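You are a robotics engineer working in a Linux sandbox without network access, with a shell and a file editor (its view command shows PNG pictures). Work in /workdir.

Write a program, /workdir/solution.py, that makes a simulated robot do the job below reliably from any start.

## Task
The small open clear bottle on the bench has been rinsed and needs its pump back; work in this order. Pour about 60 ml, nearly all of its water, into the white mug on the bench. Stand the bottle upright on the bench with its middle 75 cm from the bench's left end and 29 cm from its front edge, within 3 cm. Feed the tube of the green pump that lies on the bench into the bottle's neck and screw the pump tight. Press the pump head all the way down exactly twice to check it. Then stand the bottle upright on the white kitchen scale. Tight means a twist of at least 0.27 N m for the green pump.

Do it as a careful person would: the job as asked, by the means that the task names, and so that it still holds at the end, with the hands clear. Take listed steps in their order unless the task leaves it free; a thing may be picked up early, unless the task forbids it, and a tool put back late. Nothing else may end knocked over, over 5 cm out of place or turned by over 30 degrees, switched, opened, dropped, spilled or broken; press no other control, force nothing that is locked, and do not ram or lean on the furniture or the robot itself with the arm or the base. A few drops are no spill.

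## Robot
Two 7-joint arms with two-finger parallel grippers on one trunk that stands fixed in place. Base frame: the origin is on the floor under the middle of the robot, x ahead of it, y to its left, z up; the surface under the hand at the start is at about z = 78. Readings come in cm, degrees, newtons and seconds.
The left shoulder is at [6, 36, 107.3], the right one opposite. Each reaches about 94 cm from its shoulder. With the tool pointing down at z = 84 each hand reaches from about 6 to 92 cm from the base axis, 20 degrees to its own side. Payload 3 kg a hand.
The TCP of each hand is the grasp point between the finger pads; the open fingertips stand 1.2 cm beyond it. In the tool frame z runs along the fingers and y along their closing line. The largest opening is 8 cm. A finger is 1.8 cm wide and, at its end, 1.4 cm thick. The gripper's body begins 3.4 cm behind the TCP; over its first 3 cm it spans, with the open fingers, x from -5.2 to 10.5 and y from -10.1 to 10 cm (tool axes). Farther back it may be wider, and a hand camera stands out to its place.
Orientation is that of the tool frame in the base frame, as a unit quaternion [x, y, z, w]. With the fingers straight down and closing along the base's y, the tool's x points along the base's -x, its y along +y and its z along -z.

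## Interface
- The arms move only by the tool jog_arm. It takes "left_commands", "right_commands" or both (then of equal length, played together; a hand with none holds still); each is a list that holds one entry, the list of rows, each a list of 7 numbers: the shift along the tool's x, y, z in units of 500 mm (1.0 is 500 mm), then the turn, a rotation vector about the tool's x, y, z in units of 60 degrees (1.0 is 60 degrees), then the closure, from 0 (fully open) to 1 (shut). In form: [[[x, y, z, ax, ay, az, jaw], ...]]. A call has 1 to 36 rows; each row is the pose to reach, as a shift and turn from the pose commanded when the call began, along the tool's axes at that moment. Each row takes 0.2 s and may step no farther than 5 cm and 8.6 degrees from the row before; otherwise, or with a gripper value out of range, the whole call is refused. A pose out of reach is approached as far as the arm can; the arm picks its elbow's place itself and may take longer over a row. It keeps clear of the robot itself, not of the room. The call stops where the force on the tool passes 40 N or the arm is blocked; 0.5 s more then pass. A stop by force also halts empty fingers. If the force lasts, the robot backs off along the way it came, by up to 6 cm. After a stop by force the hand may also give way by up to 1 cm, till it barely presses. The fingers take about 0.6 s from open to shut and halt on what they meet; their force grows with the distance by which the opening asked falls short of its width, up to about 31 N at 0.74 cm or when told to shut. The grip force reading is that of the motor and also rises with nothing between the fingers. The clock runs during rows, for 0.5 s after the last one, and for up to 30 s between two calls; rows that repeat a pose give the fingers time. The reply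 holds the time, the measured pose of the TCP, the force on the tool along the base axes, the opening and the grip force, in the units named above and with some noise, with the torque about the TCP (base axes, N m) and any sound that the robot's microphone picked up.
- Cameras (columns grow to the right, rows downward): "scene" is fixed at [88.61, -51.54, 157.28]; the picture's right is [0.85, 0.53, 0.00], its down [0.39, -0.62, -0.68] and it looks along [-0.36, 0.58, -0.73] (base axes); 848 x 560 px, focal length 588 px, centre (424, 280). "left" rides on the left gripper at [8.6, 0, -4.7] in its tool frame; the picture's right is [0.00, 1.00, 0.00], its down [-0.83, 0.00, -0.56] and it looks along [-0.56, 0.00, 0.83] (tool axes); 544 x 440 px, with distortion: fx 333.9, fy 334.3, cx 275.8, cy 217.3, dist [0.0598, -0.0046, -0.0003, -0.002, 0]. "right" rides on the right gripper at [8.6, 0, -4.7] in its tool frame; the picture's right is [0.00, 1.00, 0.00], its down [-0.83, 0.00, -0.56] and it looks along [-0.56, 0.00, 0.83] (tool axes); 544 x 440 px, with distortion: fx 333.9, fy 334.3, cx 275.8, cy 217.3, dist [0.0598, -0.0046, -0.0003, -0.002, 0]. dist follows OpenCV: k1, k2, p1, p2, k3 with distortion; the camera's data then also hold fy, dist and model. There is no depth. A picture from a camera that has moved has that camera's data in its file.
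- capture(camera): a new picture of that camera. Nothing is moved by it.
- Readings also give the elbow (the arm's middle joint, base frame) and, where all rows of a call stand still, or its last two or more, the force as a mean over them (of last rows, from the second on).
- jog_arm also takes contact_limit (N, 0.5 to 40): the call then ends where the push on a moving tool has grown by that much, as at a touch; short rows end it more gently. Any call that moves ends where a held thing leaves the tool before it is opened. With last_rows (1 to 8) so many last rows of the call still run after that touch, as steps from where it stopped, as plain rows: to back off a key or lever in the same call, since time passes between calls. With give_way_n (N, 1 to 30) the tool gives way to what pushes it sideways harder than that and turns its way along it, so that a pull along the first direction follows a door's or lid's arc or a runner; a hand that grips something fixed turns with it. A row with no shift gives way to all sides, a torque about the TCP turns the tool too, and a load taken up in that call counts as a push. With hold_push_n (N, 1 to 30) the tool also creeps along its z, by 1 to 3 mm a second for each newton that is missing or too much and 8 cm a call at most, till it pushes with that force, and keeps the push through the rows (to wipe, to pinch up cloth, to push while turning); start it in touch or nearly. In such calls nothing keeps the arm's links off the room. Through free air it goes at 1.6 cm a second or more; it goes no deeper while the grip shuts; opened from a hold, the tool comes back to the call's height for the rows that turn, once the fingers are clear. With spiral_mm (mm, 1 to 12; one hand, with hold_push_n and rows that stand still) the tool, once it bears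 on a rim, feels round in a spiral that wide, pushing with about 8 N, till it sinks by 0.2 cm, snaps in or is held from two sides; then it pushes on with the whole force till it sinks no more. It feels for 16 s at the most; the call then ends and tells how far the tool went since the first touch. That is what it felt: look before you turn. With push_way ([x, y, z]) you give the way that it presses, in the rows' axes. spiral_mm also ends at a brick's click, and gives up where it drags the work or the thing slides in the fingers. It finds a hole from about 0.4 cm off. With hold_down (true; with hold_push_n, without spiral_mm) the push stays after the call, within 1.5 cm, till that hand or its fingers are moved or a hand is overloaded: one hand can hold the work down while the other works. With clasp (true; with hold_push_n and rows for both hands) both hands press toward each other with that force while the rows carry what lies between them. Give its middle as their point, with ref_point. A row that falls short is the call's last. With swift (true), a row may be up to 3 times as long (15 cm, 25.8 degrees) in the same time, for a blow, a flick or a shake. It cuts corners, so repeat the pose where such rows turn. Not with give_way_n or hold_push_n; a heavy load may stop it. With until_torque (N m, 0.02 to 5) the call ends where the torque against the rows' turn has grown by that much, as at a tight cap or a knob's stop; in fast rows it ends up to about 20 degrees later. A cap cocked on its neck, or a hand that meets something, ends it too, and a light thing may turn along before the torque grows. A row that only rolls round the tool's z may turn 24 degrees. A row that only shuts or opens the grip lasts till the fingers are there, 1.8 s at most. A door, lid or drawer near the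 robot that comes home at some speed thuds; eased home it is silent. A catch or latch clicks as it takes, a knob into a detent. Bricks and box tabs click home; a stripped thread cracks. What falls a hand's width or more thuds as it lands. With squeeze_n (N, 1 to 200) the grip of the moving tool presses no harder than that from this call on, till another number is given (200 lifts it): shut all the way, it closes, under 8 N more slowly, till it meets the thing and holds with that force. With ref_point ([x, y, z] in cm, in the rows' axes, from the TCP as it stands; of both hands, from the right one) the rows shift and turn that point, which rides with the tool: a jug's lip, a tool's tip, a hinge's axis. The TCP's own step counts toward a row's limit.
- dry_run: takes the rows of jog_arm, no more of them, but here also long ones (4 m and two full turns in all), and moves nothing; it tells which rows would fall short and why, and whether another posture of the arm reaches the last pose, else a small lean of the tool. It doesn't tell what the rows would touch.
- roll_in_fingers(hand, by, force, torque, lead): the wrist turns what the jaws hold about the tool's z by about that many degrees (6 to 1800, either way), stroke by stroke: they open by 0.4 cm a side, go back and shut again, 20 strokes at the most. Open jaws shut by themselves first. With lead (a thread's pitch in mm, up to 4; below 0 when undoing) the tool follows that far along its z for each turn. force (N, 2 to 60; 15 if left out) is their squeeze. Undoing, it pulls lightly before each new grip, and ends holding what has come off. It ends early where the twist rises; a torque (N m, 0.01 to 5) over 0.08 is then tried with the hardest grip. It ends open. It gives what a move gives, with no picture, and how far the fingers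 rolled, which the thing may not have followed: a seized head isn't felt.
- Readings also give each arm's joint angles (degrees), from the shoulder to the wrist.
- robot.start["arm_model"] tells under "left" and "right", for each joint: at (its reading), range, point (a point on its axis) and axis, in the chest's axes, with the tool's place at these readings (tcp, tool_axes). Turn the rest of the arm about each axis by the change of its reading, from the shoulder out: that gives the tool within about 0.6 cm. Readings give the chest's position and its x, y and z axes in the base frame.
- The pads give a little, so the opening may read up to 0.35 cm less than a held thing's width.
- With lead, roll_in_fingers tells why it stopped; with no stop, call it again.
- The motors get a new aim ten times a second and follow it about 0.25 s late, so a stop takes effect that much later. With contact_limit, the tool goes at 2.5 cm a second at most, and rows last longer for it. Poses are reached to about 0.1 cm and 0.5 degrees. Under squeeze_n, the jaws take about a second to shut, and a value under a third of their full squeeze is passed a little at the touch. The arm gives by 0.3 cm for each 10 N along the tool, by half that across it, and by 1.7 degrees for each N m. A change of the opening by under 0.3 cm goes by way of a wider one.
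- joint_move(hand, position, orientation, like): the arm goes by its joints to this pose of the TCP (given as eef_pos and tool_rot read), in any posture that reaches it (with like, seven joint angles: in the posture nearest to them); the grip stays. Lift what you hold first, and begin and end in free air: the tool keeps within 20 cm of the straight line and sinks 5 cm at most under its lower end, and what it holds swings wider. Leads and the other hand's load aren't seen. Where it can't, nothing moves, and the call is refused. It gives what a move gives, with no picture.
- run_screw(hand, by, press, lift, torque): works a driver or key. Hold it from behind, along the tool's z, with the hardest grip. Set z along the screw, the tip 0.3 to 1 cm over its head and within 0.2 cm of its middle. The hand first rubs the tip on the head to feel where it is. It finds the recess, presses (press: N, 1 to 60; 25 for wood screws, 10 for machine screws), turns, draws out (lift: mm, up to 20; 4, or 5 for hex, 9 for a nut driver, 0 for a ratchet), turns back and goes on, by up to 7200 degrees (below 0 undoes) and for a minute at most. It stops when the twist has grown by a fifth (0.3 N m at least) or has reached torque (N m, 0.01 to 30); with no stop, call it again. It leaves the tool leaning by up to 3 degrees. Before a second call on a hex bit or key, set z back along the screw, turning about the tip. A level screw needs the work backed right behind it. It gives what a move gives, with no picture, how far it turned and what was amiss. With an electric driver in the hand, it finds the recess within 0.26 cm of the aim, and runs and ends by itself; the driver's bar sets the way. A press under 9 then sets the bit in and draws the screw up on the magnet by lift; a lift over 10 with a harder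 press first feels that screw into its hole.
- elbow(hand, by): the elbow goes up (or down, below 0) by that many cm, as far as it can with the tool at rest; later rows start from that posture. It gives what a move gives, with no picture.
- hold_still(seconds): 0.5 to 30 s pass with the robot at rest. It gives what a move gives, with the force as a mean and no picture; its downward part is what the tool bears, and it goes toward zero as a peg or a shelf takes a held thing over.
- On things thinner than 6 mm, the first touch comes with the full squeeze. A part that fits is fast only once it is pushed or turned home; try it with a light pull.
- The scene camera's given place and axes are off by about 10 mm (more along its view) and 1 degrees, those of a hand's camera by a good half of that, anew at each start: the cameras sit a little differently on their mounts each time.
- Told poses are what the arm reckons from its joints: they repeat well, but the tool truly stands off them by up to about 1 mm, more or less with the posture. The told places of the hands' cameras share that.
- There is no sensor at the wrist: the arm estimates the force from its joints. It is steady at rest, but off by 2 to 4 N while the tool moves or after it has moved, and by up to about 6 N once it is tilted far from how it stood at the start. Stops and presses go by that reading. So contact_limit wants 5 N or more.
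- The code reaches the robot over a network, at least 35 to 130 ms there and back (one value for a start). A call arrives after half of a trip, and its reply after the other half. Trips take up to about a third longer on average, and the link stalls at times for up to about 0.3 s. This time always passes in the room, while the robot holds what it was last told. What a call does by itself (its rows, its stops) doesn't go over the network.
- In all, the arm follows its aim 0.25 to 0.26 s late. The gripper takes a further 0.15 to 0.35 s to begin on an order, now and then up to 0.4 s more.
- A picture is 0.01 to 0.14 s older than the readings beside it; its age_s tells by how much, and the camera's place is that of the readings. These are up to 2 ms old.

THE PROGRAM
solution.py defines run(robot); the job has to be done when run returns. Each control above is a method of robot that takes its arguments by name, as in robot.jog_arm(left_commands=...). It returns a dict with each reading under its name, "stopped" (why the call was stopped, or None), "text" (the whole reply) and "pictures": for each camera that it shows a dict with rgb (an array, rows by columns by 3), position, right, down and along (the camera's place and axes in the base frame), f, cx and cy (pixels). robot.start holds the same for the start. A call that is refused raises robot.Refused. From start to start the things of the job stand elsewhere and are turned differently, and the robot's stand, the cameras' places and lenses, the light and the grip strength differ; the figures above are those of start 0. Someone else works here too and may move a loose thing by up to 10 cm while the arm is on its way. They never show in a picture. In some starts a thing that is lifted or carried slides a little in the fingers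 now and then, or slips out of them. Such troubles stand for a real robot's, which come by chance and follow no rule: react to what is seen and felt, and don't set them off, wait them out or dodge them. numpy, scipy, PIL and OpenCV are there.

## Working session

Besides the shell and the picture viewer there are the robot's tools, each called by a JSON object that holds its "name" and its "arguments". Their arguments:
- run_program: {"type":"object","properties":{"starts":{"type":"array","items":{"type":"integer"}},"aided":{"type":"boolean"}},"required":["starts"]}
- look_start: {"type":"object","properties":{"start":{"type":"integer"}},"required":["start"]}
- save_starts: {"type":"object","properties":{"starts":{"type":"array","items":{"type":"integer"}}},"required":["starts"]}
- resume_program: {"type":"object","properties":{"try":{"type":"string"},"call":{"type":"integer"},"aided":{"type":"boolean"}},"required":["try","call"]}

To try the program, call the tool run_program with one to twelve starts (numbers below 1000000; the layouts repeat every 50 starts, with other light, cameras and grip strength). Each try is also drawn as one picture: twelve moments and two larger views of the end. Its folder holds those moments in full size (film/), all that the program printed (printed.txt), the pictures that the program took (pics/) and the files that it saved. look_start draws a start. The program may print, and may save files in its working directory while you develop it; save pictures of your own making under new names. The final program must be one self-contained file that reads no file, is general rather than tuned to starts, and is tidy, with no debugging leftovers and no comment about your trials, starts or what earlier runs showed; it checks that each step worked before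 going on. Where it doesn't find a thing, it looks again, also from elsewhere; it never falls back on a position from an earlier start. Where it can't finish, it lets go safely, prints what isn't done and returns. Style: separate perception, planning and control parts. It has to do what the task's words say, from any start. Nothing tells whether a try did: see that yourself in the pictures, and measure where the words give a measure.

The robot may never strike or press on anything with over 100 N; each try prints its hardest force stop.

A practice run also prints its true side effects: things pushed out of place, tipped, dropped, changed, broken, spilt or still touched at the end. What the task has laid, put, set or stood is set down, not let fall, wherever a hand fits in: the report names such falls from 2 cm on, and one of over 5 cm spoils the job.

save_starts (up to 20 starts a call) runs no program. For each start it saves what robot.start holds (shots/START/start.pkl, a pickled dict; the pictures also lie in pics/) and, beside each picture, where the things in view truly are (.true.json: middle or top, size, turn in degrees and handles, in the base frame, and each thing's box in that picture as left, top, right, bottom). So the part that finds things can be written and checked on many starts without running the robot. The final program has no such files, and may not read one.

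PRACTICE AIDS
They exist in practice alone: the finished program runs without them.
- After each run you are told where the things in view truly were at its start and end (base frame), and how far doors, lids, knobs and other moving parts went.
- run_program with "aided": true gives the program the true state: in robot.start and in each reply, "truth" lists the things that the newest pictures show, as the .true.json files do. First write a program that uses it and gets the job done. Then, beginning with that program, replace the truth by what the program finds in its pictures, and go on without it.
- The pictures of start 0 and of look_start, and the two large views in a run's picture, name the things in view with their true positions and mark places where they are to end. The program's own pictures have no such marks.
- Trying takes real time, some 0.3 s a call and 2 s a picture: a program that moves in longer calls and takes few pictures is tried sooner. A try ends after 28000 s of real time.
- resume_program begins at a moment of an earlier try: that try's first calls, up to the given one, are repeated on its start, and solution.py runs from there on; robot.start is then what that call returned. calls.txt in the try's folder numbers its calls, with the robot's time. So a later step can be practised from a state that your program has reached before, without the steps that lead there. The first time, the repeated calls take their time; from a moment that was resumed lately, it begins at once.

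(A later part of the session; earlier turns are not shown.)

View /tmp/m.png

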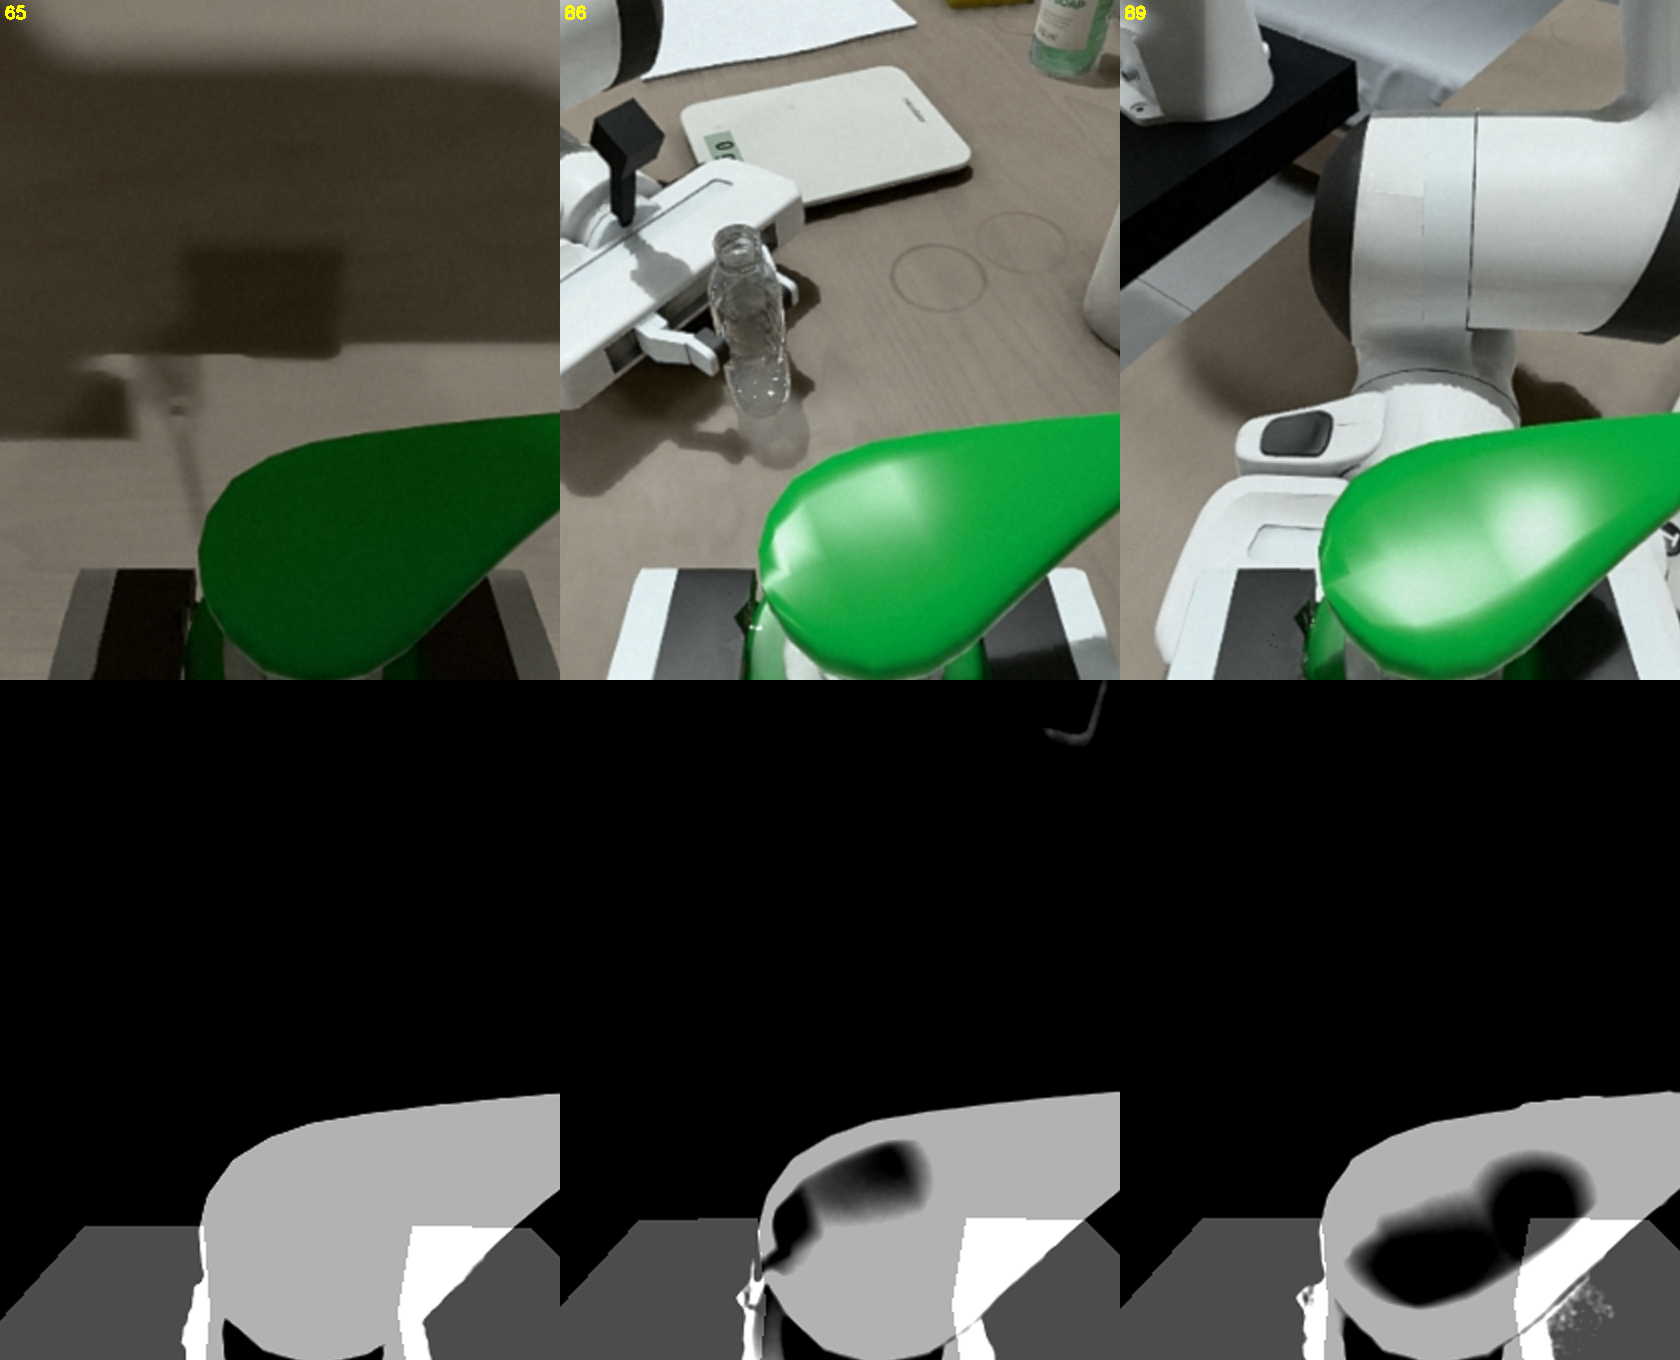

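```bash
cd /workdir && cat dev/kin.py && cat dev/e5.py dev/e6.py dev/e7.py dev/base.py && ls runs/006_start0 runs/007_start0 runs/008_start0
```

```text
import numpy as np, pickle
from scipy.spatial.transform import Rotation as Rot
def unit(v): v=np.asarray(v,float); return v/np.linalg.norm(v)
def rot(axis,deg):
    x,y,z=axis; a=np.radians(deg); K=np.array([[0,-z,y],[z,0,-x],[-y,x,0]])
    return np.eye(3)+np.sin(a)*K+(1-np.cos(a))*K@K
def side_frame(yaw,pitch):
    """tool z toward yaw, pitched down; camera on top"""
    y,p=np.radians([yaw,pitch]); z=np.array([np.cos(y)*np.cos(p),np.sin(y)*np.cos(p),-np.sin(p)])
    x=np.array([np.cos(y)*np.sin(p),np.sin(y)*np.sin(p),np.cos(p)])
    return np.column_stack([x,np.cross(z,x),z])
class Kin:
    def __init__(s,start,side):
        m=start['arm_model'][side]; c=np.array(start['chest position'])
        s.at=np.array(m['at']); s.lim=np.array(m['range']); s.pt=np.array(m['point'])+c
        s.ax=np.array([unit(a) for a in m['axis']]); s.tcp=np.array(m['tcp'])+c
        s.R0=Rot.from_matrix(np.array(m['tool_axes']).T).as_matrix()
    def fk(s,q):
        R=np.eye(3); t=np.zeros(3); P=[];A=[]
        for i in range(7):
            P.append(R@s.pt[i]+t); A.append(R@s.ax[i])
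            r=rot(s.ax[i],q[i]-s.at[i]); t=t+R@(s.pt[i]-r@s.pt[i]); R=R@r
        return R@s.tcp+t,R@s.R0,np.array(P),np.array(A)
    def ik(s,p,R,q0,n=80,margin=4):
        q=np.array(q0,float)
        for _ in range(n):
            pp,RR,P,A=s.fk(q)
            e=np.r_[(p-pp)/30,Rot.from_matrix(R@RR.T).as_rotvec()]
            if np.abs(e).max()<1e-3: return q
            J=np.vstack([np.cross(A,pp-P).T/30,A.T])
            d=np.degrees(J.T@np.linalg.solve(J@J.T+1e-3*np.eye(6),e))
            d*=min(1,20/np.abs(d).max())
            q=np.clip(q+d,s.lim[:,0]+margin,s.lim[:,1]-margin)
        return None
if __name__=='__main__':
    np.set_printoptions(precision=0,suppress=True,linewidth=200)
    d=pickle.load(open('shots/0/start.pkl','rb'))
    rng=np.random.default_rng(0)
    for side,sg in(('left',-1),):
        k=Kin(d,side)
        for pos in ([51,-5,84],[71,5,84],[50,9,84],[68,15,84],[85,28,86]):
          for yaw in (-120,-90,-60,-30,0,30):
            R=side_frame(yaw,8); sols=[]
            for t in range(25):
                q0=k.at+rng.normal(size=7)*[40,30,50,20,90,40,90]
                q=k.ik(np.array(pos,float),R,np.clip(q0,k.lim[:,0]+5,k.lim[:,1]-5))
                if q is not None:
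                    _,_,P,A=k.fk(q); m=np.minimum(q-k.lim[:,0],k.lim[:,1]-q).min()
                    sols.append((min(m,30)+2*min(P[4][2]-78,12)+min(P[3][2]-100,20)*.5-abs(q[0])*.05,q,P[3],P[4]))
            sols.sort(key=lambda s:-s[0])
            print(pos,yaw,len(sols),*(sols[0][1:] if sols else ''))
def tr(b,*ns):
    for n in ns:
        t=b.truth.get(n,{}); print('  TRUE',n,{k:v for k,v in t.items() if k not in('name','size','box','moves','shut_open')})
def snd(r):
    return [l for l in r['text'].split('\n') if not l.startswith(('left','right','t:','chest'))]
def run(robot):
    b=Bot(robot); T=b.truth; h='right'; L='left'; b.jaw={h:1,L:1}; PP=14
    bot=np.array([61.1,-4.9,78])
    for k in range(4):
        for yaw in (110,95,80,65,50):
            p,R=b.pose(h); a=R.T@Z
            rows=[[0,0,0,*(-a*5*i/60),1] for i in range(1,4)]
            rows=[[*(-a*.012*i/3/50),*r[3:]] for i,r in enumerate(rows,1)]
            r=b.jog(h,rows+[rows[-1]]*2); p,R=b.pose(h)
            b.cap(h,f'k{k}_{yaw}')
            print(k,yaw,'%.1f'%np.degrees(np.arctan2(R[1,2],R[0,2])),'pump',T['green pump']['yaw'],'bot',T.get('clear bottle',{}).get('yaw'),r['right_eef_pos'],'F',r['right_contact_force'],'T',r['right_ft_torque'],'LT',r['left_ft_torque'],r['right_opening'],r['left_opening'],snd(r))
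        b.cap(L,f'k{k}'); tr(b,'green pump','clear bottle')
        p=b.pose(h)[0]
        b.grip(h,.5)
        b.move(h,np.r_[bot[:2],p[2]-.0],side_frame(125,PP),turn=8)
        b.grip(h,1)
def tr(b,*ns):
    for n in ns:
        t=b.truth.get(n,{}); print('  TRUE',n,{k:v for k,v in t.items() if k not in('name','size','box','moves','shut_open')})
def snd(r):
    return [l for l in r['text'].split('\n') if not l.startswith(('left','right','t:','chest'))]
def run(robot):
    b=Bot(robot); T=b.truth; h='right'; L='left'; b.jaw={h:1,L:1}; PP=14
    bot=np.array([61.1,-4.9,78])
    for i in range(3):
        r=b.note(b.r.hold_still(seconds=1)); print('held',r['right_ft_torque'],r['left_ft_torque'])
    b.grip(h,.4)
    for i in range(3):
        r=b.note(b.r.hold_still(seconds=1)); print('free',r['right_ft_torque'],r['left_ft_torque'])
    p,R=b.pose(h); b.cap(L,'m0')
    b.move(h,p-unit(R[:,2]*[1,1,0])*6+[0,0,1],R); b.cap(h,'m1'); b.cap(L,'m2')
    b.move(h,bot+[0,-3,25],side_frame(90,50),jaw=1); b.cap(h,'m3')
    b.move(h,bot+[0,0,20],side_frame(90,90)); b.cap(h,'m4'); tr(b,'green pump','green pump head')
    b.move(h,bot+[0,0,18],side_frame(90,90))
    for i in range(14):
        r=b.jog(h,[[0,0,.2/50,0,0,0,1]]*3)
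        if i%2: b.cap(h)
        print(i,r['right_eef_pos'],r['right_contact_force'],r['left_contact_force'],T['green pump head']['now'],snd(r))
        if r['right_contact_force'][2]>30 or r['stopped']: break
    b.cap(L,'m5'); b.cap(h,'m6')
    b.move(h,bot+[0,0,19]); b.cap(h,'m7'); b.cap(L,'m8'); tr(b,'green pump','green pump head')
    r=b.move(h,bot+[0,0,15],step=.3,contact_limit=25); b.cap(h); print(snd(r),T['green pump head']['now'])
    b.move(h,bot+[0,0,24]);b.move(h,bot+[-8,-22,35])
    p,R=b.pose(L); b.move(L,p+[0,0,7]); b.cap(L,'n0')
    R=side_frame(-50,0); d=R[:,2]; tg=np.array([74.8,18,86.0])-.4*d
    b.move(L,tg+[0,0,4],R); b.cap(L,'n1')
    r=b.move(L,tg+[0,0,-1],R,step=.3,contact_limit=6)
    b.grip(L,0); b.move(L,b.pose(L)[0]-8*d+[0,0,1]); b.move(L,b.pose(L)[0]-3*d+[0,0,10]); b.cap(L,'n2'); b.cap('scene','n3')
def bearing(h,p):
    return np.degrees(np.arctan2(p[1]-(36 if h=='left' else -36),p[0]-6))
def tr(b,n):
    t=b.truth[n]; print('  TRUE',n,t['centre'],t['yaw'],t['tilt'])
def campose(c,yaw,pitch):
    R=side_frame(yaw,pitch); return np.array(c,float)-R@CAM,R
def run(robot):
    b=Bot(robot); T=b.truth
    b.move('left',*campose([45,45,130],180,58),step=4.5,turn=8); b.cap('left','corner')
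    b.move('left',*campose([56,16,128],180,72),step=4.5,turn=8)
    b.move('right',*campose([56,-20,128],180,72),step=4.5,turn=8); b.cap('left','sl'); b.cap('right','sr')
    bot=np.array(T['clear bottle']['centre']); mug=np.array(T['mug']['centre'][:2]); tr(b,'clear bottle'); tr(b,'mug')
    h='left' if np.hypot(*(mug-[6,36]))<np.hypot(*(mug-[6,-36])) else 'right'; o='left' if h=='right' else 'right'
    s=1 if h=='left' else -1; P=8
    b.move(o,[50,-s*42,118],down_frame(0),step=4.5,turn=8)
    gy=bearing(h,bot)+s*58; R=side_frame(gy,P); d=unit(R[:,2]*[1,1,0])
    b.move(h,*campose([*bot[:2],108],gy+s*35,56),step=4.5,turn=8); b.cap(h,'top'); tr(b,'clear bottle')
    bot=np.array(T['clear bottle']['centre']); g=np.r_[bot[:2],84.5]
    b.move(h,g-12*d+[0,0,9],side_frame(gy+s*12,30),step=4.5,turn=8)
    b.move(h,g-9*d+[0,0,1.5],R,step=4.5,turn=8); b.cap(h,'side'); tr(b,'clear bottle')
    bot=np.array(T['clear bottle']['centre']); g=np.r_[bot[:2],84.5]
    b.move(h,g-.3*d,R,step=2); b.cap(h,'at'); tr(b,'clear bottle')
    b.grip(h,1,squeeze_n=25)
    b.move(h,g+[0,0,11],R); b.cap(h,'lifted');tr(b,'clear bottle')
    u=np.array([np.cos(np.radians(P)),0,-np.sin(np.radians(P))]); be=bearing(h,mug)
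    def pose(th,back,z):
        R=rot(Z,be-s*56)@rot(Y,th)@rot(Z,s*np.interp(th,[45,115],[55,73]))@side_frame(0,P)
        a=R@u; dn=unit(-Z+a*a[2]); hh=unit(a*[1,1,0])
        lip=np.r_[mug,z]-1.3*hh-back*unit(R[:,2]*[1,1,0])
        return lip-6.3*a-1.1*dn-.3*R[:,2],R
    b.move(h,*pose(35,6,102)); b.cap(h,'mug'); tr(b,'mug'); tr(b,'clear bottle')
    b.move(h,*pose(55,0,97)); b.cap(h,'mug2'); tr(b,'mug'); tr(b,'clear bottle')
import numpy as np, cv2, time, pickle, json
from scipy.spatial.transform import Rotation as Rot
np.set_printoptions(precision=2,suppress=True,linewidth=200)
def unit(v): v=np.asarray(v,float); return v/np.linalg.norm(v)
def rot(axis,deg):
    x,y,z=axis; a=np.radians(deg); K=np.array([[0,-z,y],[z,0,-x],[-y,x,0]])
    return np.eye(3)+np.sin(a)*K+(1-np.cos(a))*K@K
X,Y,Z=np.eye(3)
def side_frame(yaw,pitch):
    y,p=np.radians([yaw,pitch]); z=np.array([np.cos(y)*np.cos(p),np.sin(y)*np.cos(p),-np.sin(p)])
    x=np.array([np.cos(y)*np.sin(p),np.sin(y)*np.sin(p),np.cos(p)])
    return np.column_stack([x,np.cross(z,x),z])
def down_frame(yaw): return side_frame(yaw+180,90)
CAM=np.array([8.6,0,-4.7]); CAMDIR=unit([-.56,0,.83])
def look_pose(target,R,dist):
    return np.array(target,float)-R@(CAM+dist*CAMDIR)
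class Bot:
    def __init__(s,robot):
        s.r=robot; s.last=robot.start; s.jaw={'left':0.,'right':0.}; s.n=0; s.truth={}
        s.note(robot.start)
    def note(s,r):
        if 'left_eef_pos' in r: s.last=r
        t=r.get('truth')
        if t:
            if isinstance(t,dict): t=t.get('things',[])
            for x in t: s.truth[x['name']]=x
        return r
    def pose(s,h):
        return np.array(s.last[h+'_eef_pos']),Rot.from_quat(s.last[h+'_tool_rot']).as_matrix()
    def rows(s,h,poses,jaw):
        p0,R0=s.pose(h)
        return [[*(R0.T@(p-p0)/50),*(np.degrees(Rot.from_matrix(R0.T@R).as_rotvec())/60),jaw] for p,R in poses]
    def jog(s,h,rows,**k):
        rows=[[float(v) for v in r] for r in rows]
        r=s.note(s.r.jog_arm(**{h+'_commands':[rows]},**k))
        if r.get('stopped'): print('STOP',h,r['stopped'])
        return r
    def path(s,h,poses,jaw=None,**k):
        if jaw is not None: s.jaw[h]=jaw
        for i in range(0,len(poses),36):
            r=s.jog(h,s.rows(h,poses[i:i+36],s.jaw[h]),**k)
            if r.get('stopped'): break
        return r
    def move(s,h,p,R=None,jaw=None,step=3.,turn=6.,**k):
        p0,R0=s.pose(h); p=np.array(p,float)
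        if R is None: R=R0
        rv=Rot.from_matrix(R0.T@R).as_rotvec()
        n=int(max(1,np.ceil(np.linalg.norm(p-p0)/step),np.ceil(np.degrees(np.linalg.norm(rv))/turn)))
        r=s.path(h,[(p0+(p-p0)*i/n,R0@Rot.from_rotvec(rv*i/n).as_matrix()) for i in range(1,n+1)],jaw,**k)
        p1,R1=s.pose(h)
        print(f'move {h} t={r["t"]:.1f} at',p1,'err',p1-p,'%.1f'%np.degrees(Rot.from_matrix(R1.T@R).magnitude()),'q',s.last[h+'_joint angles'],'F',s.last[h+'_contact_force'])
        return r
    def grip(s,h,jaw,n=1,**k):
        s.jaw[h]=jaw; r=s.jog(h,[[0,0,0,0,0,0,jaw]]*n,**k)
        print('grip',h,r[h+'_opening'],r[h+'_finger_force'],r[h+'_contact_force'],r[h+'_ft_torque']); return r
    def cap(s,c,name=None):
        r=s.note(s.r.capture(camera=c)); p=r['pictures'][c]
        if name:
            pickle.dump(dict(pic=p,read={k:v for k,v in s.last.items() if k not in('pictures','text')},truth=dict(s.truth)),open(name+'.pkl','wb'))
        return p
runs/006_start0:
calls.txt
e0.pkl
e1.pkl
e2.pkl
e3.pkl
e4.pkl
e5.pkl
film
film.png
k0.pkl
k1.pkl
k2.pkl
k3.pkl
k4.pkl
k5.pkl
mounts.pk
pics
printed.txt
solution.py

runs/007_start0:
calls.txt
film
film.png
k0.pkl
k0_110.pkl
k0_50.pkl
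k0_65.pkl
k0_80.pkl
k0_95.pkl
k1.pkl
k1_110.pkl
k1_50.pkl
k1_65.pkl
k1_80.pkl
k1_95.pkl
k2.pkl
k2_110.pkl
k2_50.pkl
k2_65.pkl
k2_80.pkl
k2_95.pkl
k3.pkl
k3_110.pkl
k3_50.pkl
k3_65.pkl
k3_80.pkl
k3_95.pkl
mounts.pk
pics
printed.txt
solution.py

runs/008_start0:
calls.txt
film
film.png
m0.pkl
m1.pkl
m2.pkl
m3.pkl
m4.pkl
m5.pkl
m6.pkl
m7.pkl
m8.pkl
mounts.pk
n0.pkl
n1.pkl
n2.pkl
n3.pkl
pics
printed.txt
solution.py
```

```bash
cd /workdir && sed -n 1,175p runs/010_start50/log.txt | cut -c1-230 | grep -v '^ *find_mount' | sed -n 1,150p
```

```text
1 t1.8 find_goal R 5  [ 49.92 -42.03 117.99] y-180 p90 q [  0 -21  -7 125  -2  76  -6] F [1.9, -1.0, -0.4] op 7.99 0.1  
2 t3.5 find_goal L 6  [ 49.67  44.95 121.53] y-180 p58 q [ -1   1  -8  94  -5 116 -10] F [-0.8, -2.2, 3.3] op 7.99 0.1  
4 LOOK find_goal left B[55.2  7.1 84.4] y-89.0 t0 P[ 59.5 -20.   79.4] y-90.0 t90 M[86.7  -8.52 82.7 ] y-81.0 t0 H[ 51.  -19.5  79.2] now-0.0
      find_bench_corner [31.67 69.82 78.  ] 0.00 (0.1s)
5 t7.2 pour/survey L 9  [ 62.66   8.88 121.04] y-180 p74 q [ 19  29   6  56   4 111  27] F [-0.1, 0.4, 2.3] op 7.99 0.1  
7 LOOK pour/survey left B[55.2  7.1 84.4] y-89.0 t0 P[ 59.5 -20.   79.4] y-90.0 t90 M[86.7  -8.52 82.7 ] y-81.0 t0 S[73.  18.  78.9] y-90.0 t0 H[ 51.  -19.5  79.2] now-0.0
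      find_scale [72.52 17.87  0.  ] 0.97 (0.3s)
      find_mug [86.37 -8.53] 0.96 (0.8s)
      find_pump [ 53.98 -20.17 181.36 119.29] 0.88 (0.1s)
      find_bottle [ 54.96   6.92 -90.  ] 1.13 (0.1s)
8 t12.0 pour/take_bottle/look_down_on/make_room L 8  [ 50.22  42.04 117.93] y180 p90 q [  2 -21  -9 125  -3  76  -6] F [0.7, -1.8, 2.1] op 7.99 0.1  
9 t15.4 pour/take_bottle/look_down_on R 14  [ 51.63  -3.29 104.19] y-85 p63 q [ 25  11  20 110 -30  75 -36] F [2.0, -0.3, 2.3] op 7.99 0.1  
10 t16.9 pour/take_bottle/look_down_on R 5  [52.14 10.43 99.3 ] y-52 p56 q [ 35  30  24  92 -45  78 -55] F [1.4, 1.1, -0.1] op 7.99 0.0  
12 LOOK pour/take_bottle/look_down_on right B[55.2  7.1 84.4] y-89.0 t0 P[ 59.5 -20.   79.4] y-90.0 t90 M[86.7  -8.52 82.7 ] y-81.0 t0 S[73.  18.  78.9] y-90.0 t0 H[ 51.  -19.5  79.2] now-0.0
      find_bottle [ 55.22   6.93 -95.  ] 1.38 (0.2s)
13 dry pour/take_bottle every row is in reach
14 t20.7 pour/take_bottle R 9  [46.26  9.61 86.06] y-17 p8 q [ 55  40  13 113 -98  86 -28] F [0.7, 5.4, 3.4] op 7.99 0.1  
16 LOOK pour/take_bottle right B[55.2  7.1 84.4] y-89.0 t0 P[ 59.5 -20.   79.4] y-90.0 t90 M[86.7  -8.52 82.7 ] y-81.0 t0 S[73.  18.  78.9] y-90.0 t0 H[ 51.  -19.5  79.2] now-0.0
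      fit_bottle [55.52  6.93 70.  ] 0.54
17 t23.9 pour/take_bottle R 6  [55.3   6.96 84.44] y-17 p8 q [  50   44    8  108 -105   79  -29] F [0.9, 4.8, 3.0] op 7.99 0.0  
19 LOOK pour/take_bottle/see_mouth right B[55.2  7.1 84.4] y-89.0 t0 P[ 59.5 -20.   79.4] y-90.0 t90 M[86.7  -8.52 82.7 ] y-81.0 t0 S[73.  18.  78.9] y-90.0 t0 H[ 51.  -19.5  79.2] now-0.0
      find_mouth [55.19  7.12 90.74] 0.51 (0.3s)
20 t26.4 pour/take_bottle R 1  [54.89  7.23 84.52] y-17 p8 q [  50   44    8  108 -104   80  -30] F [1.8, 5.1, 1.3] op 7.99 0.1  
21 t28.1 pour/take_bottle R 1 {'squeeze_n': 200} [54.88  7.23 84.5 ] y-17 p8 q [  50   44    8  108 -104   79  -30] F [1.0, 4.9, 3.4] op 4.65 32.4  
23 LOOK pour/take_bottle/follow_mouth/see_mouth right B[55.2  7.2 84.4] y-89.0 t0 P[ 59.5 -20.   79.4] y-90.0 t90 M[86.7  -8.52 82.7 ] y-81.0 t0 S[73.  18.  78.9] y-90.0 t0 H[ 51.  -19.5  79.2] now-0.0
      find_mouth [55.21  7.19 90.76] 0.48 (0.3s)
24 t31.6 pour/lift_bottle R 8  [54.85  7.16 95.95] y-17 p9 q [  49   29    9  114 -100   77  -38] F [2.7, 4.6, 3.6] op 4.65 33.5  
26 LOOK pour/lift_bottle/follow_mouth/see_mouth right B[55.2  7.1 95.9] y-89.0 t0 P[ 59.5 -20.   79.4] y-90.0 t90 M[86.7  -8.52 82.7 ] y-81.0 t0 S[73.  18.  78.9] y-90.0 t0 H[ 51.  -19.5  79.2] now-0.0
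      find_mouth [ 55.18   7.11 102.3 ] 0.48 (0.3s)
27 dry pour every row is in reach
28 t35.6 pour R 10  [ 75.57 -13.66  98.92] y-13 p23 q [  26   27   -3  105 -105   42  -71] F [1.8, 4.4, 2.9] op 4.65 32.8  
30 LOOK pour right B[ 75.9 -13.8  98.8] y-84.0 t24 P[ 59.5 -20.   79.4] y-90.0 t90 M[86.7  -8.52 82.7 ] y-81.0 t0 S[73.  18.  78.9] y-90.0 t0 H[ 51.  -19.5  79.2] now-0.0
      find_mouth [ 78.02 -12.13 104.46] 0.41 (0.3s)
      find_mug [86.72 -8.68] 0.86 (0.1s)
31 t39.4 pour R 9  [ 82.11 -13.91  94.6 ] y8 p42 q [  20   40   -1   88  -91   34 -113] F [2.4, 5.2, 2.4] op 4.65 32.7  
33 LOOK pour right B[ 82.4 -14.   94.4] y-64.0 t50 P[ 59.5 -20.   79.4] y-90.0 t90 M[86.7  -8.52 82.7 ] y-81.0 t0 S[73.  18.  78.9] y-90.0 t0 H[ 51.  -19.5  79.2] now-0.0
      find_mouth [ 85.38 -10.13  98.47] 0.40 (0.3s)
      find_mug [86.72 -8.78] 0.76 (0.0s)
34 t42.7 pour R 7  [ 83.23 -15.56  93.61] y37 p65 q [  16   42    1   86  -85   31 -142] F [1.2, 3.7, 1.5] op 4.65 33.3  
35 t49.6 pour R 32  [ 86.17 -15.16  94.38] y129 p145 q [  23   47   -6   80 -103   36 -174] F [2.0, 5.1, 2.1] op 4.62 32.2  
36 rest pour TL [0.07, -0.15, 0.0] TR [0.06, 0.23, -0.5] FL [-0.3, -2.5, 0.8] FR [2.1, 4.8, 2.7]
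37 t56.9 pour R 21  [ 75.89 -13.84  98.98] y-13 p22 q [  26   28   -3  105 -105   42  -71] F [3.0, 5.7, 2.2] op 4.62 32.0  
39 LOOK stand_on_bench/hover/lift_bottle/follow_mouth/see_mouth right B[ 76.2 -13.9  98.8] y-84.0 t25 P[ 59.5 -20.   79.4] y-90.0 t90 M[86.7  -8.52 82.7 ] y-81.0 t0 S[73.  18.  78.9] y-90.0 t0 H[ 51.  -19.5  79.2] now-0.0
      find_mouth [ 78.31 -12.23 104.47] 0.39 (0.3s)
40 dry stand_on_bench/hover every row is in reach
41 t61.1 stand_on_bench/hover R 11  [60.24 -4.98 86.58] y-29 p8 q [  43   38    4  115 -101   78  -28] F [2.8, 6.0, 1.8] op 4.62 32.1  
43 LOOK stand_on_bench/set_down/follow_mouth/see_mouth right B[60.6 -5.1 86.5] y-100.0 t0 P[ 59.5 -20.   79.4] y-90.0 t90 M[86.7  -8.52 82.7 ] y-81.0 t0 S[73.  18.  78.9] y-90.0 t0 H[ 51.  -19.5  79.2] now-0.0
      find_mouth [60.57 -5.16 92.79] 0.46 (0.3s)
44 t65.3 stand_on_bench/set_down R 13 {'contact_limit': 6} [60.29 -4.91 84.54] y-29 p8 q [  43   40    3  113 -101   78  -27] F [4.4, 4.9, 3.2] op 4.62 32.5  STOP stopped in row 11 (right hand): the force on the tool changed by as
46 LOOK stand_on_bench/set_down/follow_mouth/see_mouth right B[60.6 -5.1 84.4] y-100.0 t0 P[ 59.5 -20.   79.4] y-90.0 t90 M[86.7  -8.52 82.7 ] y-81.0 t0 S[73.  18.  78.9] y-90.0 t0 H[ 51.  -19.5  79.2] now-0.0
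      find_mouth [60.59 -5.02 90.79] 0.47 (0.3s)
47 t67.8 stand_on_bench/release_bottle R 1 {'squeeze_n': 200} [60.29 -4.91 84.54] y-29 p8 q [  43   40    3  113 -101   78  -26] F [4.3, 4.7, 4.5] op 7.99 0.1  
48 t71.2 stand_on_bench/release_bottle R 13  [58.63 -0.97 99.31] y-64 p56 q [ 30  25  15  97 -40  75 -56] F [1.4, 0.9, 0.6] op 7.99 0.1  
50 LOOK stand_on_bench/release_bottle right B[60.6 -5.  84.4] y-100.0 t0 P[ 59.5 -20.   79.4] y-90.0 t90 M[86.7  -8.52 82.7 ] y-81.0 t0 S[73.  18.  78.9] y-90.0 t0 H[ 51.  -19.5  79.2] now-0.0
      find_bottle [60.66 -5.25 75.  ] 0.92 (0.1s)
51 t76.5 feed_tube/take_pump/look_down_on R 16  [ 53.93 -16.81 102.79] y-159 p72 q [ 18   8   4 112  -3  78   3] F [2.2, 0.2, 0.3] op 7.99 0.2  
52 t77.7 feed_tube/take_pump/look_down_on R 3  [ 52.9  -20.12 102.46] y-179 p74 q [ 15   3   2 120   4  73  14] F [2.5, 0.8, 1.1] op 7.99 0.0  
54 LOOK feed_tube/take_pump/look_down_on right B[60.6 -5.  84.4] y-100.0 t0 P[ 59.5 -20.   79.4] y-90.0 t90 M[86.7  -8.52 82.7 ] y-81.0 t0 H[ 51.  -19.5  79.2] now-0.0
      find_pump [ 54.07 -20.13 181.03 111.51] 0.89 (0.1s)
55 t80.4 feed_tube/take_pump R 5  [ 51.16 -20.23  92.69] y-179 p104 q [ 15  -2   4 150 -13  19  30] F [2.5, 1.2, -0.5] op 7.99 0.1  
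57 LOOK feed_tube/take_pump right B[60.6 -5.  84.4] y-100.0 t0 P[ 59.5 -20.   79.4] y-90.0 t90 M[86.7  -8.52 82.7 ] y-81.0 t0 H[ 51.  -19.5  79.2] now-0.0
      find_pump [ 54.14 -20.15 180.1  113.8 ] 0.91 (0.1s)
58 t82.7 feed_tube/take_pump R 3  [ 54.13 -20.22  83.62] y180 p104 q [ 17  17  -2 143 -26   8  41] F [1.1, 2.7, 2.2] op 5.61 0.1  
60 LOOK feed_tube/take_pump right B[60.6 -5.  84.4] y-100.0 t0 P[ 59.5 -20.   79.4] y-90.0 t90 M[86.7  -8.52 82.7 ] y-81.0 t0 S[73.  18.  78.9] y-90.0 t0 H[ 51.  -19.5  79.2] now-0.0
      find_pump [ 54.24 -20.13 180.53 112.54] 0.93 (0.1s)
61 t86.1 feed_tube/take_pump R 8 {'contact_limit': 8} [ 54.16 -20.11  79.67] y-180 p104 q [ 21  24  -7 141 -30   2  45] F [-0.5, 0.9, 1.1] op 5.61 0.1  
62 t87.4 feed_tube/take_pump R 1 {'squeeze_n': 200} [ 54.16 -20.11  79.67] y-180 p104 q [ 21  24  -7 141 -30   2  45] F [-0.7, 1.1, 1.4] op 2.77 32.7  
63 t88.8 feed_tube/take_pump R 4  [ 54.17 -20.11  83.67] y-180 p104 q [ 17  17  -1 143 -26   8  41] F [-0.1, 0.4, 0.1] op 2.77 32.8  
65 LOOK feed_tube/take_pump/see_pump right B[60.6 -5.  84.4] y-100.0 t0 P[ 59.5 -20.1  83.5] y-91.0 t90 M[86.7  -8.52 82.7 ] y-81.0 t0 S[73.  18.  78.9] y-90.0 t0 H[ 51.  -19.6  83.3] now-0.0
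      find_held_pump [ -0.02   0.2   13.96 295.32] 0.90 (0.1s)
66 t94.6 feed_tube/take_pump R 20  [ 57.66 -28.22 103.97] y94 p58 q [  2  -2  -3 128  38  60  63] F [-1.3, 1.4, 0.0] op 2.77 33.4  
67 t96.7 feed_tube/take_pump R 7  [ 57.66 -28.2  104.02] y69 p14 q [ -2   1  -8 138  88  73  43] F [-2.8, 3.5, -0.9] op 2.77 32.8  
68 t99.8 feed_tube/hold_bottle/take_bottle/look_down_on L 13  [60.96 -0.83 99.27] y-95 p56 q [ 18  20  11 109  41  45  85] F [-0.8, 0.5, 0.6] op 7.99 0.1  
70 LOOK feed_tube/hold_bottle/take_bottle/look_down_on left B[60.6 -5.  84.4] y-100.0 t0 P[ 57.7 -27.9  98.7] y74.0 t0 M[86.7  -8.52 82.7 ] y-81.0 t0 S[73.  18.  78.9] y-90.0 t0 H[ 58.2 -27.9 107.2] now-0.0
      find_bottle [  60.55   -5.08 -100.  ] 0.84 (0.1s)
71 dry feed_tube/hold_bottle/take_bottle every row is in reach
72 t103.9 feed_tube/hold_bottle/take_bottle L 10  [55.89  3.   85.71] y-60 p0 q [  3  34  18 132 137  72   2] F [-0.1, 4.0, -0.5] op 7.99 0.1  
74 LOOK feed_tube/hold_bottle/take_bottle left B[60.6 -5.  84.4] y-100.0 t0 P[ 57.7 -27.9  98.7] y74.0 t0 M[86.7  -8.52 82.7 ] y-81.0 t0 S[73.  18.  78.9] y-90.0 t0 H[ 58.2 -27.9 107.2] now-0.0
      fit_bottle [ 60.36  -4.71 -95.  ] 0.53
75 t107.1 feed_tube/hold_bottle/take_bottle L 6  [60.19 -4.48 84.22] y-60 p-0 q [  9  44  20 117 140  65   2] F [-2.2, 3.3, 0.6] op 7.99 0.1  
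77 LOOK feed_tube/hold_bottle/take_bottle/see_mouth left B[60.6 -5.  84.4] y-100.0 t0 P[ 57.7 -27.9  98.7] y74.0 t0 M[86.7  -8.52 82.7 ] y-81.0 t0 S[73.  18.  78.9] y-90.0 t0 H[ 58.2 -27.9 107.2] now-0.0
      find_mouth [60.48 -4.82 90.65] 0.43 (0.3s)
78 t110.6 feed_tube/hold_bottle/take_bottle L 1 {'squeeze_n': 200} [60.2  -4.46 84.23] y-60 p-0 q [  9  44  20 117 141  65   2] F [-1.6, 2.7, 0.9] op 4.16 31.5  
80 LOOK feed_tube/hold_bottle/take_bottle/follow_mouth/see_mouth left B[60.6 -5.1 84.4] y-100.0 t0 P[ 57.7 -27.9  98.7] y74.0 t0 M[86.7  -8.52 82.7 ] y-81.0 t0 S[73.  18.  78.9] y-90.0 t0 H[ 58.2 -27.9 107.2] now-0.0
      find_mouth [60.46 -4.83 90.65] 0.44 (0.3s)
82 LOOK feed_tube/follow_mouth/see_mouth left B[60.6 -5.1 84.4] y-100.0 t0 P[ 57.7 -27.9  98.7] y74.0 t0 M[86.7  -8.52 82.7 ] y-81.0 t0 S[73.  18.  78.9] y-90.0 t0 H[ 58.2 -27.9 107.2] now-0.0
      find_mouth [60.46 -4.83 90.65] 0.44 (0.3s)
84 LOOK feed_tube/follow_mouth/see_mouth left B[60.6 -5.1 84.4] y-100.0 t0 P[ 57.7 -27.9  98.7] y74.0 t0 M[86.7  -8.52 82.7 ] y-81.0 t0 S[73.  18.  78.9] y-90.0 t0 H[ 58.2 -27.9 107.2] now-0.0
      find_mouth [60.46 -4.83 90.65] 0.44 (0.3s)
86 LOOK feed_tube/collar_at/see_pump right B[60.6 -5.1 84.4] y-100.0 t0 P[ 57.7 -27.9  98.7] y74.0 t0 M[86.7  -8.52 82.7 ] y-81.0 t0 S[73.  18.  78.9] y-90.0 t0 H[ 58.2 -27.9 107.2] now-0.0
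      find_held_pump [  0.08   0.06  14.32 294.25] 0.84 (0.1s)
87 t118.5 feed_tube R 8  [ 60.49  -4.85 103.9 ] y125 p14 q [  8  34   4  90  63 100  51] F [-3.3, 2.2, -3.1] op 2.77 33.8  
89 LOOK feed_tube/collar_at/see_pump right B[60.6 -5.1 84.4] y-100.0 t0 P[60.3 -4.7 98.6] y130.0 t0 M[86.7  -8.52 82.7 ] y-81.0 t0 S[73.  18.  78.9] y-90.0 t0 H[ 60.6  -4.2 107.1] now-0.0
      find_held_pump [  0.11   0.05  14.66 295.31] 0.70 (0.1s)
90 t120.4 feed_tube R 1  [ 60.5   -4.83 103.2 ] y125 p14 q [ 8 34  4 90 62 99 51] F [-5.5, 2.2, -0.8] op 2.77 33.7  
92 LOOK feed_tube/collar_at/see_pump right B[60.6 -5.  84.4] y-99.0 t0 P[60.4 -4.6 97.9] y130.0 t1 M[86.7  -8.52 82.7 ] y-81.0 t0 S[73.  18.  78.9] y-90.0 t0 H[ 60.6  -4.1 106.4] now-0.0
      find_held_pump [  0.07   0.05  14.67 294.97] 0.71 (0.1s)
93 t125.6 feed_tube R 17 {'contact_limit': 6} [60.46 -4.91 94.79] y125 p15 q [ 9 42  4 90 61 95 44] F [-3.3, 0.9, -1.1] op 2.77 33.4  
95 LOOK feed_tube/collar_at/see_pump right B[60.6 -5.1 84.4] y-99.0 t0 P[60.3 -4.7 89.4] y130.0 t1 M[86.7  -8.52 82.7 ] y-81.0 t0 S[73.  18.  78.9] y-90.0 t0 H[60.5 -4.2 97.9] now-0.0
      find_held_pump [  0.04   0.06  14.5  294.95] 0.71 (0.1s)
96 t129.6 feed_tube R 11 {'contact_limit': 6} [60.52 -4.9  92.05] y126 p14 q [ 9 45  4 88 61 95 43] F [-1.2, -0.5, 0.1] op 2.77 33.2  
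98 LOOK feed_tube left B[60.6 -5.  84.4] y-99.0 t0 P[60.4 -4.8 86.7] y131.0 t0 M[86.7  -8.52 82.7 ] y-81.0 t0 S[73.  18.  78.9] y-90.0 t0 H[60.6 -4.3 95.2] now-0.0
100 LOOK feed_tube/collar_at/see_pump right B[60.6 -5.  84.4] y-99.0 t0 P[60.4 -4.8 86.7] y131.0 t0 M[86.7  -8.52 82.7 ] y-81.0 t0 S[73.  18.  78.9] y-90.0 t0 H[60.6 -4.3 95.2] now-0.0
      find_held_pump [ -0.01   0.06  14.32 294.96] 0.70 (0.1s)
101 t133.8 feed_tube R 14 {'contact_limit': 6} [60.5  -4.94 91.67] y126 p15 q [ 8 45  4 88 61 95 43] F [-2.8, 0.2, 0.5] op 2.77 32.8  STOP stopped in row 6 (right hand): the force on the tool changed by as much as was asked; the 
102 t135.7 feed_tube R 7  [ 60.49  -4.96 104.52] y126 p14 q [  7  34   6  90  62 100  52] F [-3.1, 2.2, -3.2] op 2.77 32.9  
104 LOOK feed_tube/follow_mouth/see_mouth left B[60.6 -5.  84.4] y-99.0 t0 P[60.3 -4.7 99.1] y130.0 t0 M[86.7  -8.52 82.7 ] y-81.0 t0 S[73.  18.  78.9] y-90.0 t0 H[ 60.6  -4.2 107.6] now-0.0
      find_mouth [60.44 -4.77 90.63] 0.55 (0.3s)
106 LOOK feed_tube/collar_at/see_pump right B[60.6 -5.  84.4] y-99.0 t0 P[60.3 -4.7 99.1] y130.0 t0 M[86.7  -8.52 82.7 ] y-81.0 t0 S[73.  18.  78.9] y-90.0 t0 H[ 60.6  -4.2 107.6] now-0.0
      find_held_pump [  0.1    0.07  14.83 294.72] 0.72 (0.1s)
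107 t139.1 feed_tube R 1  [ 60.5   -4.8  104.01] y125 p14 q [ 7 34  6 90 62 99 52] F [-3.4, 1.0, -2.4] op 2.77 32.7  
109 LOOK feed_tube/collar_at/see_pump right B[60.6 -5.  84.4] y-99.0 t0 P[60.4 -4.6 98.6] y130.0 t0 M[86.7  -8.52 82.7 ] y-81.0 t0 S[73.  18.  78.9] y-90.0 t0 H[ 60.6  -4.1 107.1] now-0.0
      find_held_pump [  0.1    0.04  14.62 294.79] 0.72 (0.1s)
110 t141.1 feed_tube R 1  [ 60.5   -4.85 103.15] y126 p15 q [ 7 35  6 90 62 99 51] F [-1.5, 2.2, -2.1] op 2.77 32.7  
112 LOOK feed_tube/collar_at/see_pump right B[60.6 -5.  84.4] y-99.0 t0 P[60.4 -4.6 97.8] y131.0 t1 M[86.7  -8.52 82.7 ] y-81.0 t0 S[73.  18.  78.9] y-90.0 t0 H[ 60.6  -4.1 106.3] now-0.0
      find_held_pump [  0.11   0.06  14.62 294.89] 0.72 (0.1s)
113 t146.2 feed_tube R 17 {'contact_limit': 6} [60.49 -4.84 94.69] y125 p15 q [ 8 42  6 90 60 95 45] F [-2.3, 1.6, -2.2] op 2.77 33.4  
115 LOOK feed_tube/collar_at/see_pump right B[60.6 -5.  84.4] y-99.0 t0 P[60.4 -4.7 89.4] y130.0 t1 M[86.7  -8.52 82.7 ] y-81.0 t0 S[73.  18.  78.9] y-90.0 t0 H[60.6 -4.1 97.9] now-0.0
      find_held_pump [  0.03   0.08  14.61 294.79] 0.71 (0.1s)
116 t150.2 feed_tube R 11 {'contact_limit': 6} [60.53 -4.89 92.02] y125 p15 q [ 8 45  6 89 60 94 43] F [-0.7, 2.0, -0.5] op 2.77 33.0  
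118 LOOK feed_tube left B[60.5 -5.  84.4] y-99.0 t0 P[60.4 -4.7 86.7] y130.0 t1 M[86.7  -8.52 82.7 ] y-81.0 t0 S[73.  18.  78.9] y-90.0 t0 H[60.6 -4.2 95.2] now-0.0
120 LOOK feed_tube/collar_at/see_pump right B[60.5 -5.  84.4] y-99.0 t0 P[60.4 -4.7 86.7] y130.0 t1 M[86.7  -8.52 82.7 ] y-81.0 t0 S[73.  18.  78.9] y-90.0 t0 H[60.6 -4.2 95.2] now-0.0
      find_held_pump [  0.01   0.1   14.38 294.94] 0.69 (0.1s)
121 t154.3 feed_tube R 14 {'contact_limit': 6} [60.55 -4.85 91.68] y126 p14 q [ 7 46  6 88 60 94 43] F [-1.5, 2.0, -0.5] op 2.77 33.9  STOP stopped in row 6 (right hand): the force on the tool changed by as much as was asked; the 
122 t156.3 feed_tube R 7  [ 60.48  -4.77 104.45] y126 p14 q [ 6 34  7 90 61 99 52] F [-3.4, 2.3, -4.6] op 2.77 33.2  
124 LOOK feed_tube/follow_mouth/see_mouth left B[60.5 -4.9 84.4] y-99.0 t0 P[60.4 -4.6 99.1] y130.0 t0 M[86.7  -8.52 82.7 ] y-81.0 t0 S[73.  18.  78.9] y-90.0 t0 H[ 60.6  -4.1 107.6] now-0.0
      find_mouth [60.38 -4.73 90.63] 0.55 (0.3s)
126 LOOK feed_tube/collar_at/see_pump right B[60.5 -4.9 84.4] y-99.0 t0 P[60.4 -4.6 99.1] y130.0 t0 M[86.7  -8.52 82.7 ] y-81.0 t0 S[73.  18.  78.9] y-90.0 t0 H[ 60.6  -4.1 107.6] now-0.0
      find_held_pump [  0.09   0.02  14.66 295.02] 0.72 (0.1s)
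127 t159.8 feed_tube R 1  [ 60.4   -4.77 103.98] y125 p15 q [ 6 34  7 91 61 98 52] F [-2.1, 0.9, -2.5] op 2.77 32.4  
129 LOOK feed_tube/collar_at/see_pump right B[60.5 -4.9 84.4] y-99.0 t0 P[60.3 -4.6 98.7] y130.0 t1 M[86.7  -8.52 82.7 ] y-81.0 t0 S[73.  18.  78.9] y-90.0 t0 H[ 60.5  -4.1 107.2] now-0.0
      find_held_pump [  0.15   0.05  14.74 294.93] 0.71 (0.1s)
130 t161.8 feed_tube R 1  [ 60.4   -4.78 103.11] y125 p15 q [ 6 34  7 91 61 98 51] F [-2.7, -0.2, -2.6] op 2.77 33.4  
132 LOOK feed_tube/collar_at/see_pump right B[60.5 -4.9 84.4] y-99.0 t0 P[60.3 -4.6 97.8] y130.0 t1 M[86.7  -8.52 82.7 ] y-81.0 t0 S[73.  18.  78.9] y-90.0 t0 H[ 60.5  -4.1 106.3] now-0.0
      find_held_pump [  0.09   0.03  14.72 294.9 ] 0.72 (0.1s)
133 t166.9 feed_tube R 17 {'contact_limit': 6} [60.45 -4.83 94.76] y126 p15 q [ 6 42  7 90 60 94 45] F [-2.4, 1.5, -1.4] op 2.77 33.1  
135 LOOK feed_tube/collar_at/see_pump right B[60.5 -4.9 84.4] y-99.0 t0 P[60.3 -4.7 89.4] y130.0 t1 M[86.7  -8.52 82.7 ] y-81.0 t0 S[73.  18.  78.9] y-90.0 t0 H[60.5 -4.1 97.9] now-0.0
      find_held_pump [  0.04   0.09  14.51 294.63] 0.71 (0.1s)
136 t171.0 feed_tube R 11 {'contact_limit': 6} [60.44 -4.84 91.96] y125 p15 q [ 6 45  7 89 59 93 43] F [-2.7, 1.6, 0.6] op 2.77 33.1  
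138 LOOK feed_tube left B[60.5 -4.9 84.4] y-99.0 t0 P[60.3 -4.6 86.6] y130.0 t1 M[86.7  -8.52 82.7 ] y-81.0 t0 S[73.  18.  78.9] y-90.0 t0 H[60.5 -4.1 95.1] now-0.0
140 LOOK feed_tube/collar_at/see_pump right B[60.5 -4.9 84.4] y-99.0 t0 P[60.3 -4.6 86.6] y130.0 t1 M[86.7  -8.52 82.7 ] y-81.0 t0 S[73.  18.  78.9] y-90.0 t0 H[60.5 -4.1 95.1] now-0.0
      find_held_pump [  0.01   0.08  14.39 294.59] 0.71 (0.2s)
141 t175.0 feed_tube R 13 {'contact_limit': 6} [60.46 -4.8  91.68] y126 p15 q [ 6 45  7 89 59 93 43] F [-3.2, 0.6, 0.3] op 2.77 32.8  STOP stopped in row 6 (right hand): the force on the tool changed by as much as was asked; the 
142 t177.0 feed_tube R 7  [ 60.42  -4.77 104.5 ] y126 p15 q [ 5 34  9 90 61 98 52] F [-2.3, 2.0, -4.8] op 2.77 32.8  
144 LOOK feed_tube/follow_mouth/see_mouth left B[60.5 -4.9 84.4] y-99.0 t0 P[60.3 -4.6 99.1] y130.0 t1 M[86.7  -8.52 82.7 ] y-81.0 t0 S[73.  18.  78.9] y-90.0 t0 H[ 60.5  -4.1 107.6] now-0.0
      find_mouth [60.35 -4.65 90.66] 0.55 (0.3s)
146 LOOK feed_tube/collar_at/see_pump right B[60.5 -4.9 84.4] y-99.0 t0 P[60.3 -4.6 99.1] y130.0 t1 M[86.7  -8.52 82.7 ] y-81.0 t0 S[73.  18.  78.9] y-90.0 t0 H[ 60.5  -4.1 107.6] now-0.0
      find_held_pump [  0.07   0.05  14.44 295.12] 0.70 (0.1s)
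147 t180.4 feed_tube R 1  [ 60.41  -4.81 103.98] y125 p14 q [ 5 34  9 91 61 98 52] F [-2.5, 2.7, -2.6] op 2.77 33.0  
149 LOOK feed_tube/collar_at/see_pump right B[60.5 -4.9 84.4] y-99.0 t0 P[60.3 -4.6 98.7] y130.0 t0 M[86.7  -8.52 82.7 ] y-81.0 t0 S[73.  18.  78.9] y-90.0 t0 H[ 60.5  -4.1 107.2] now-0.0
```

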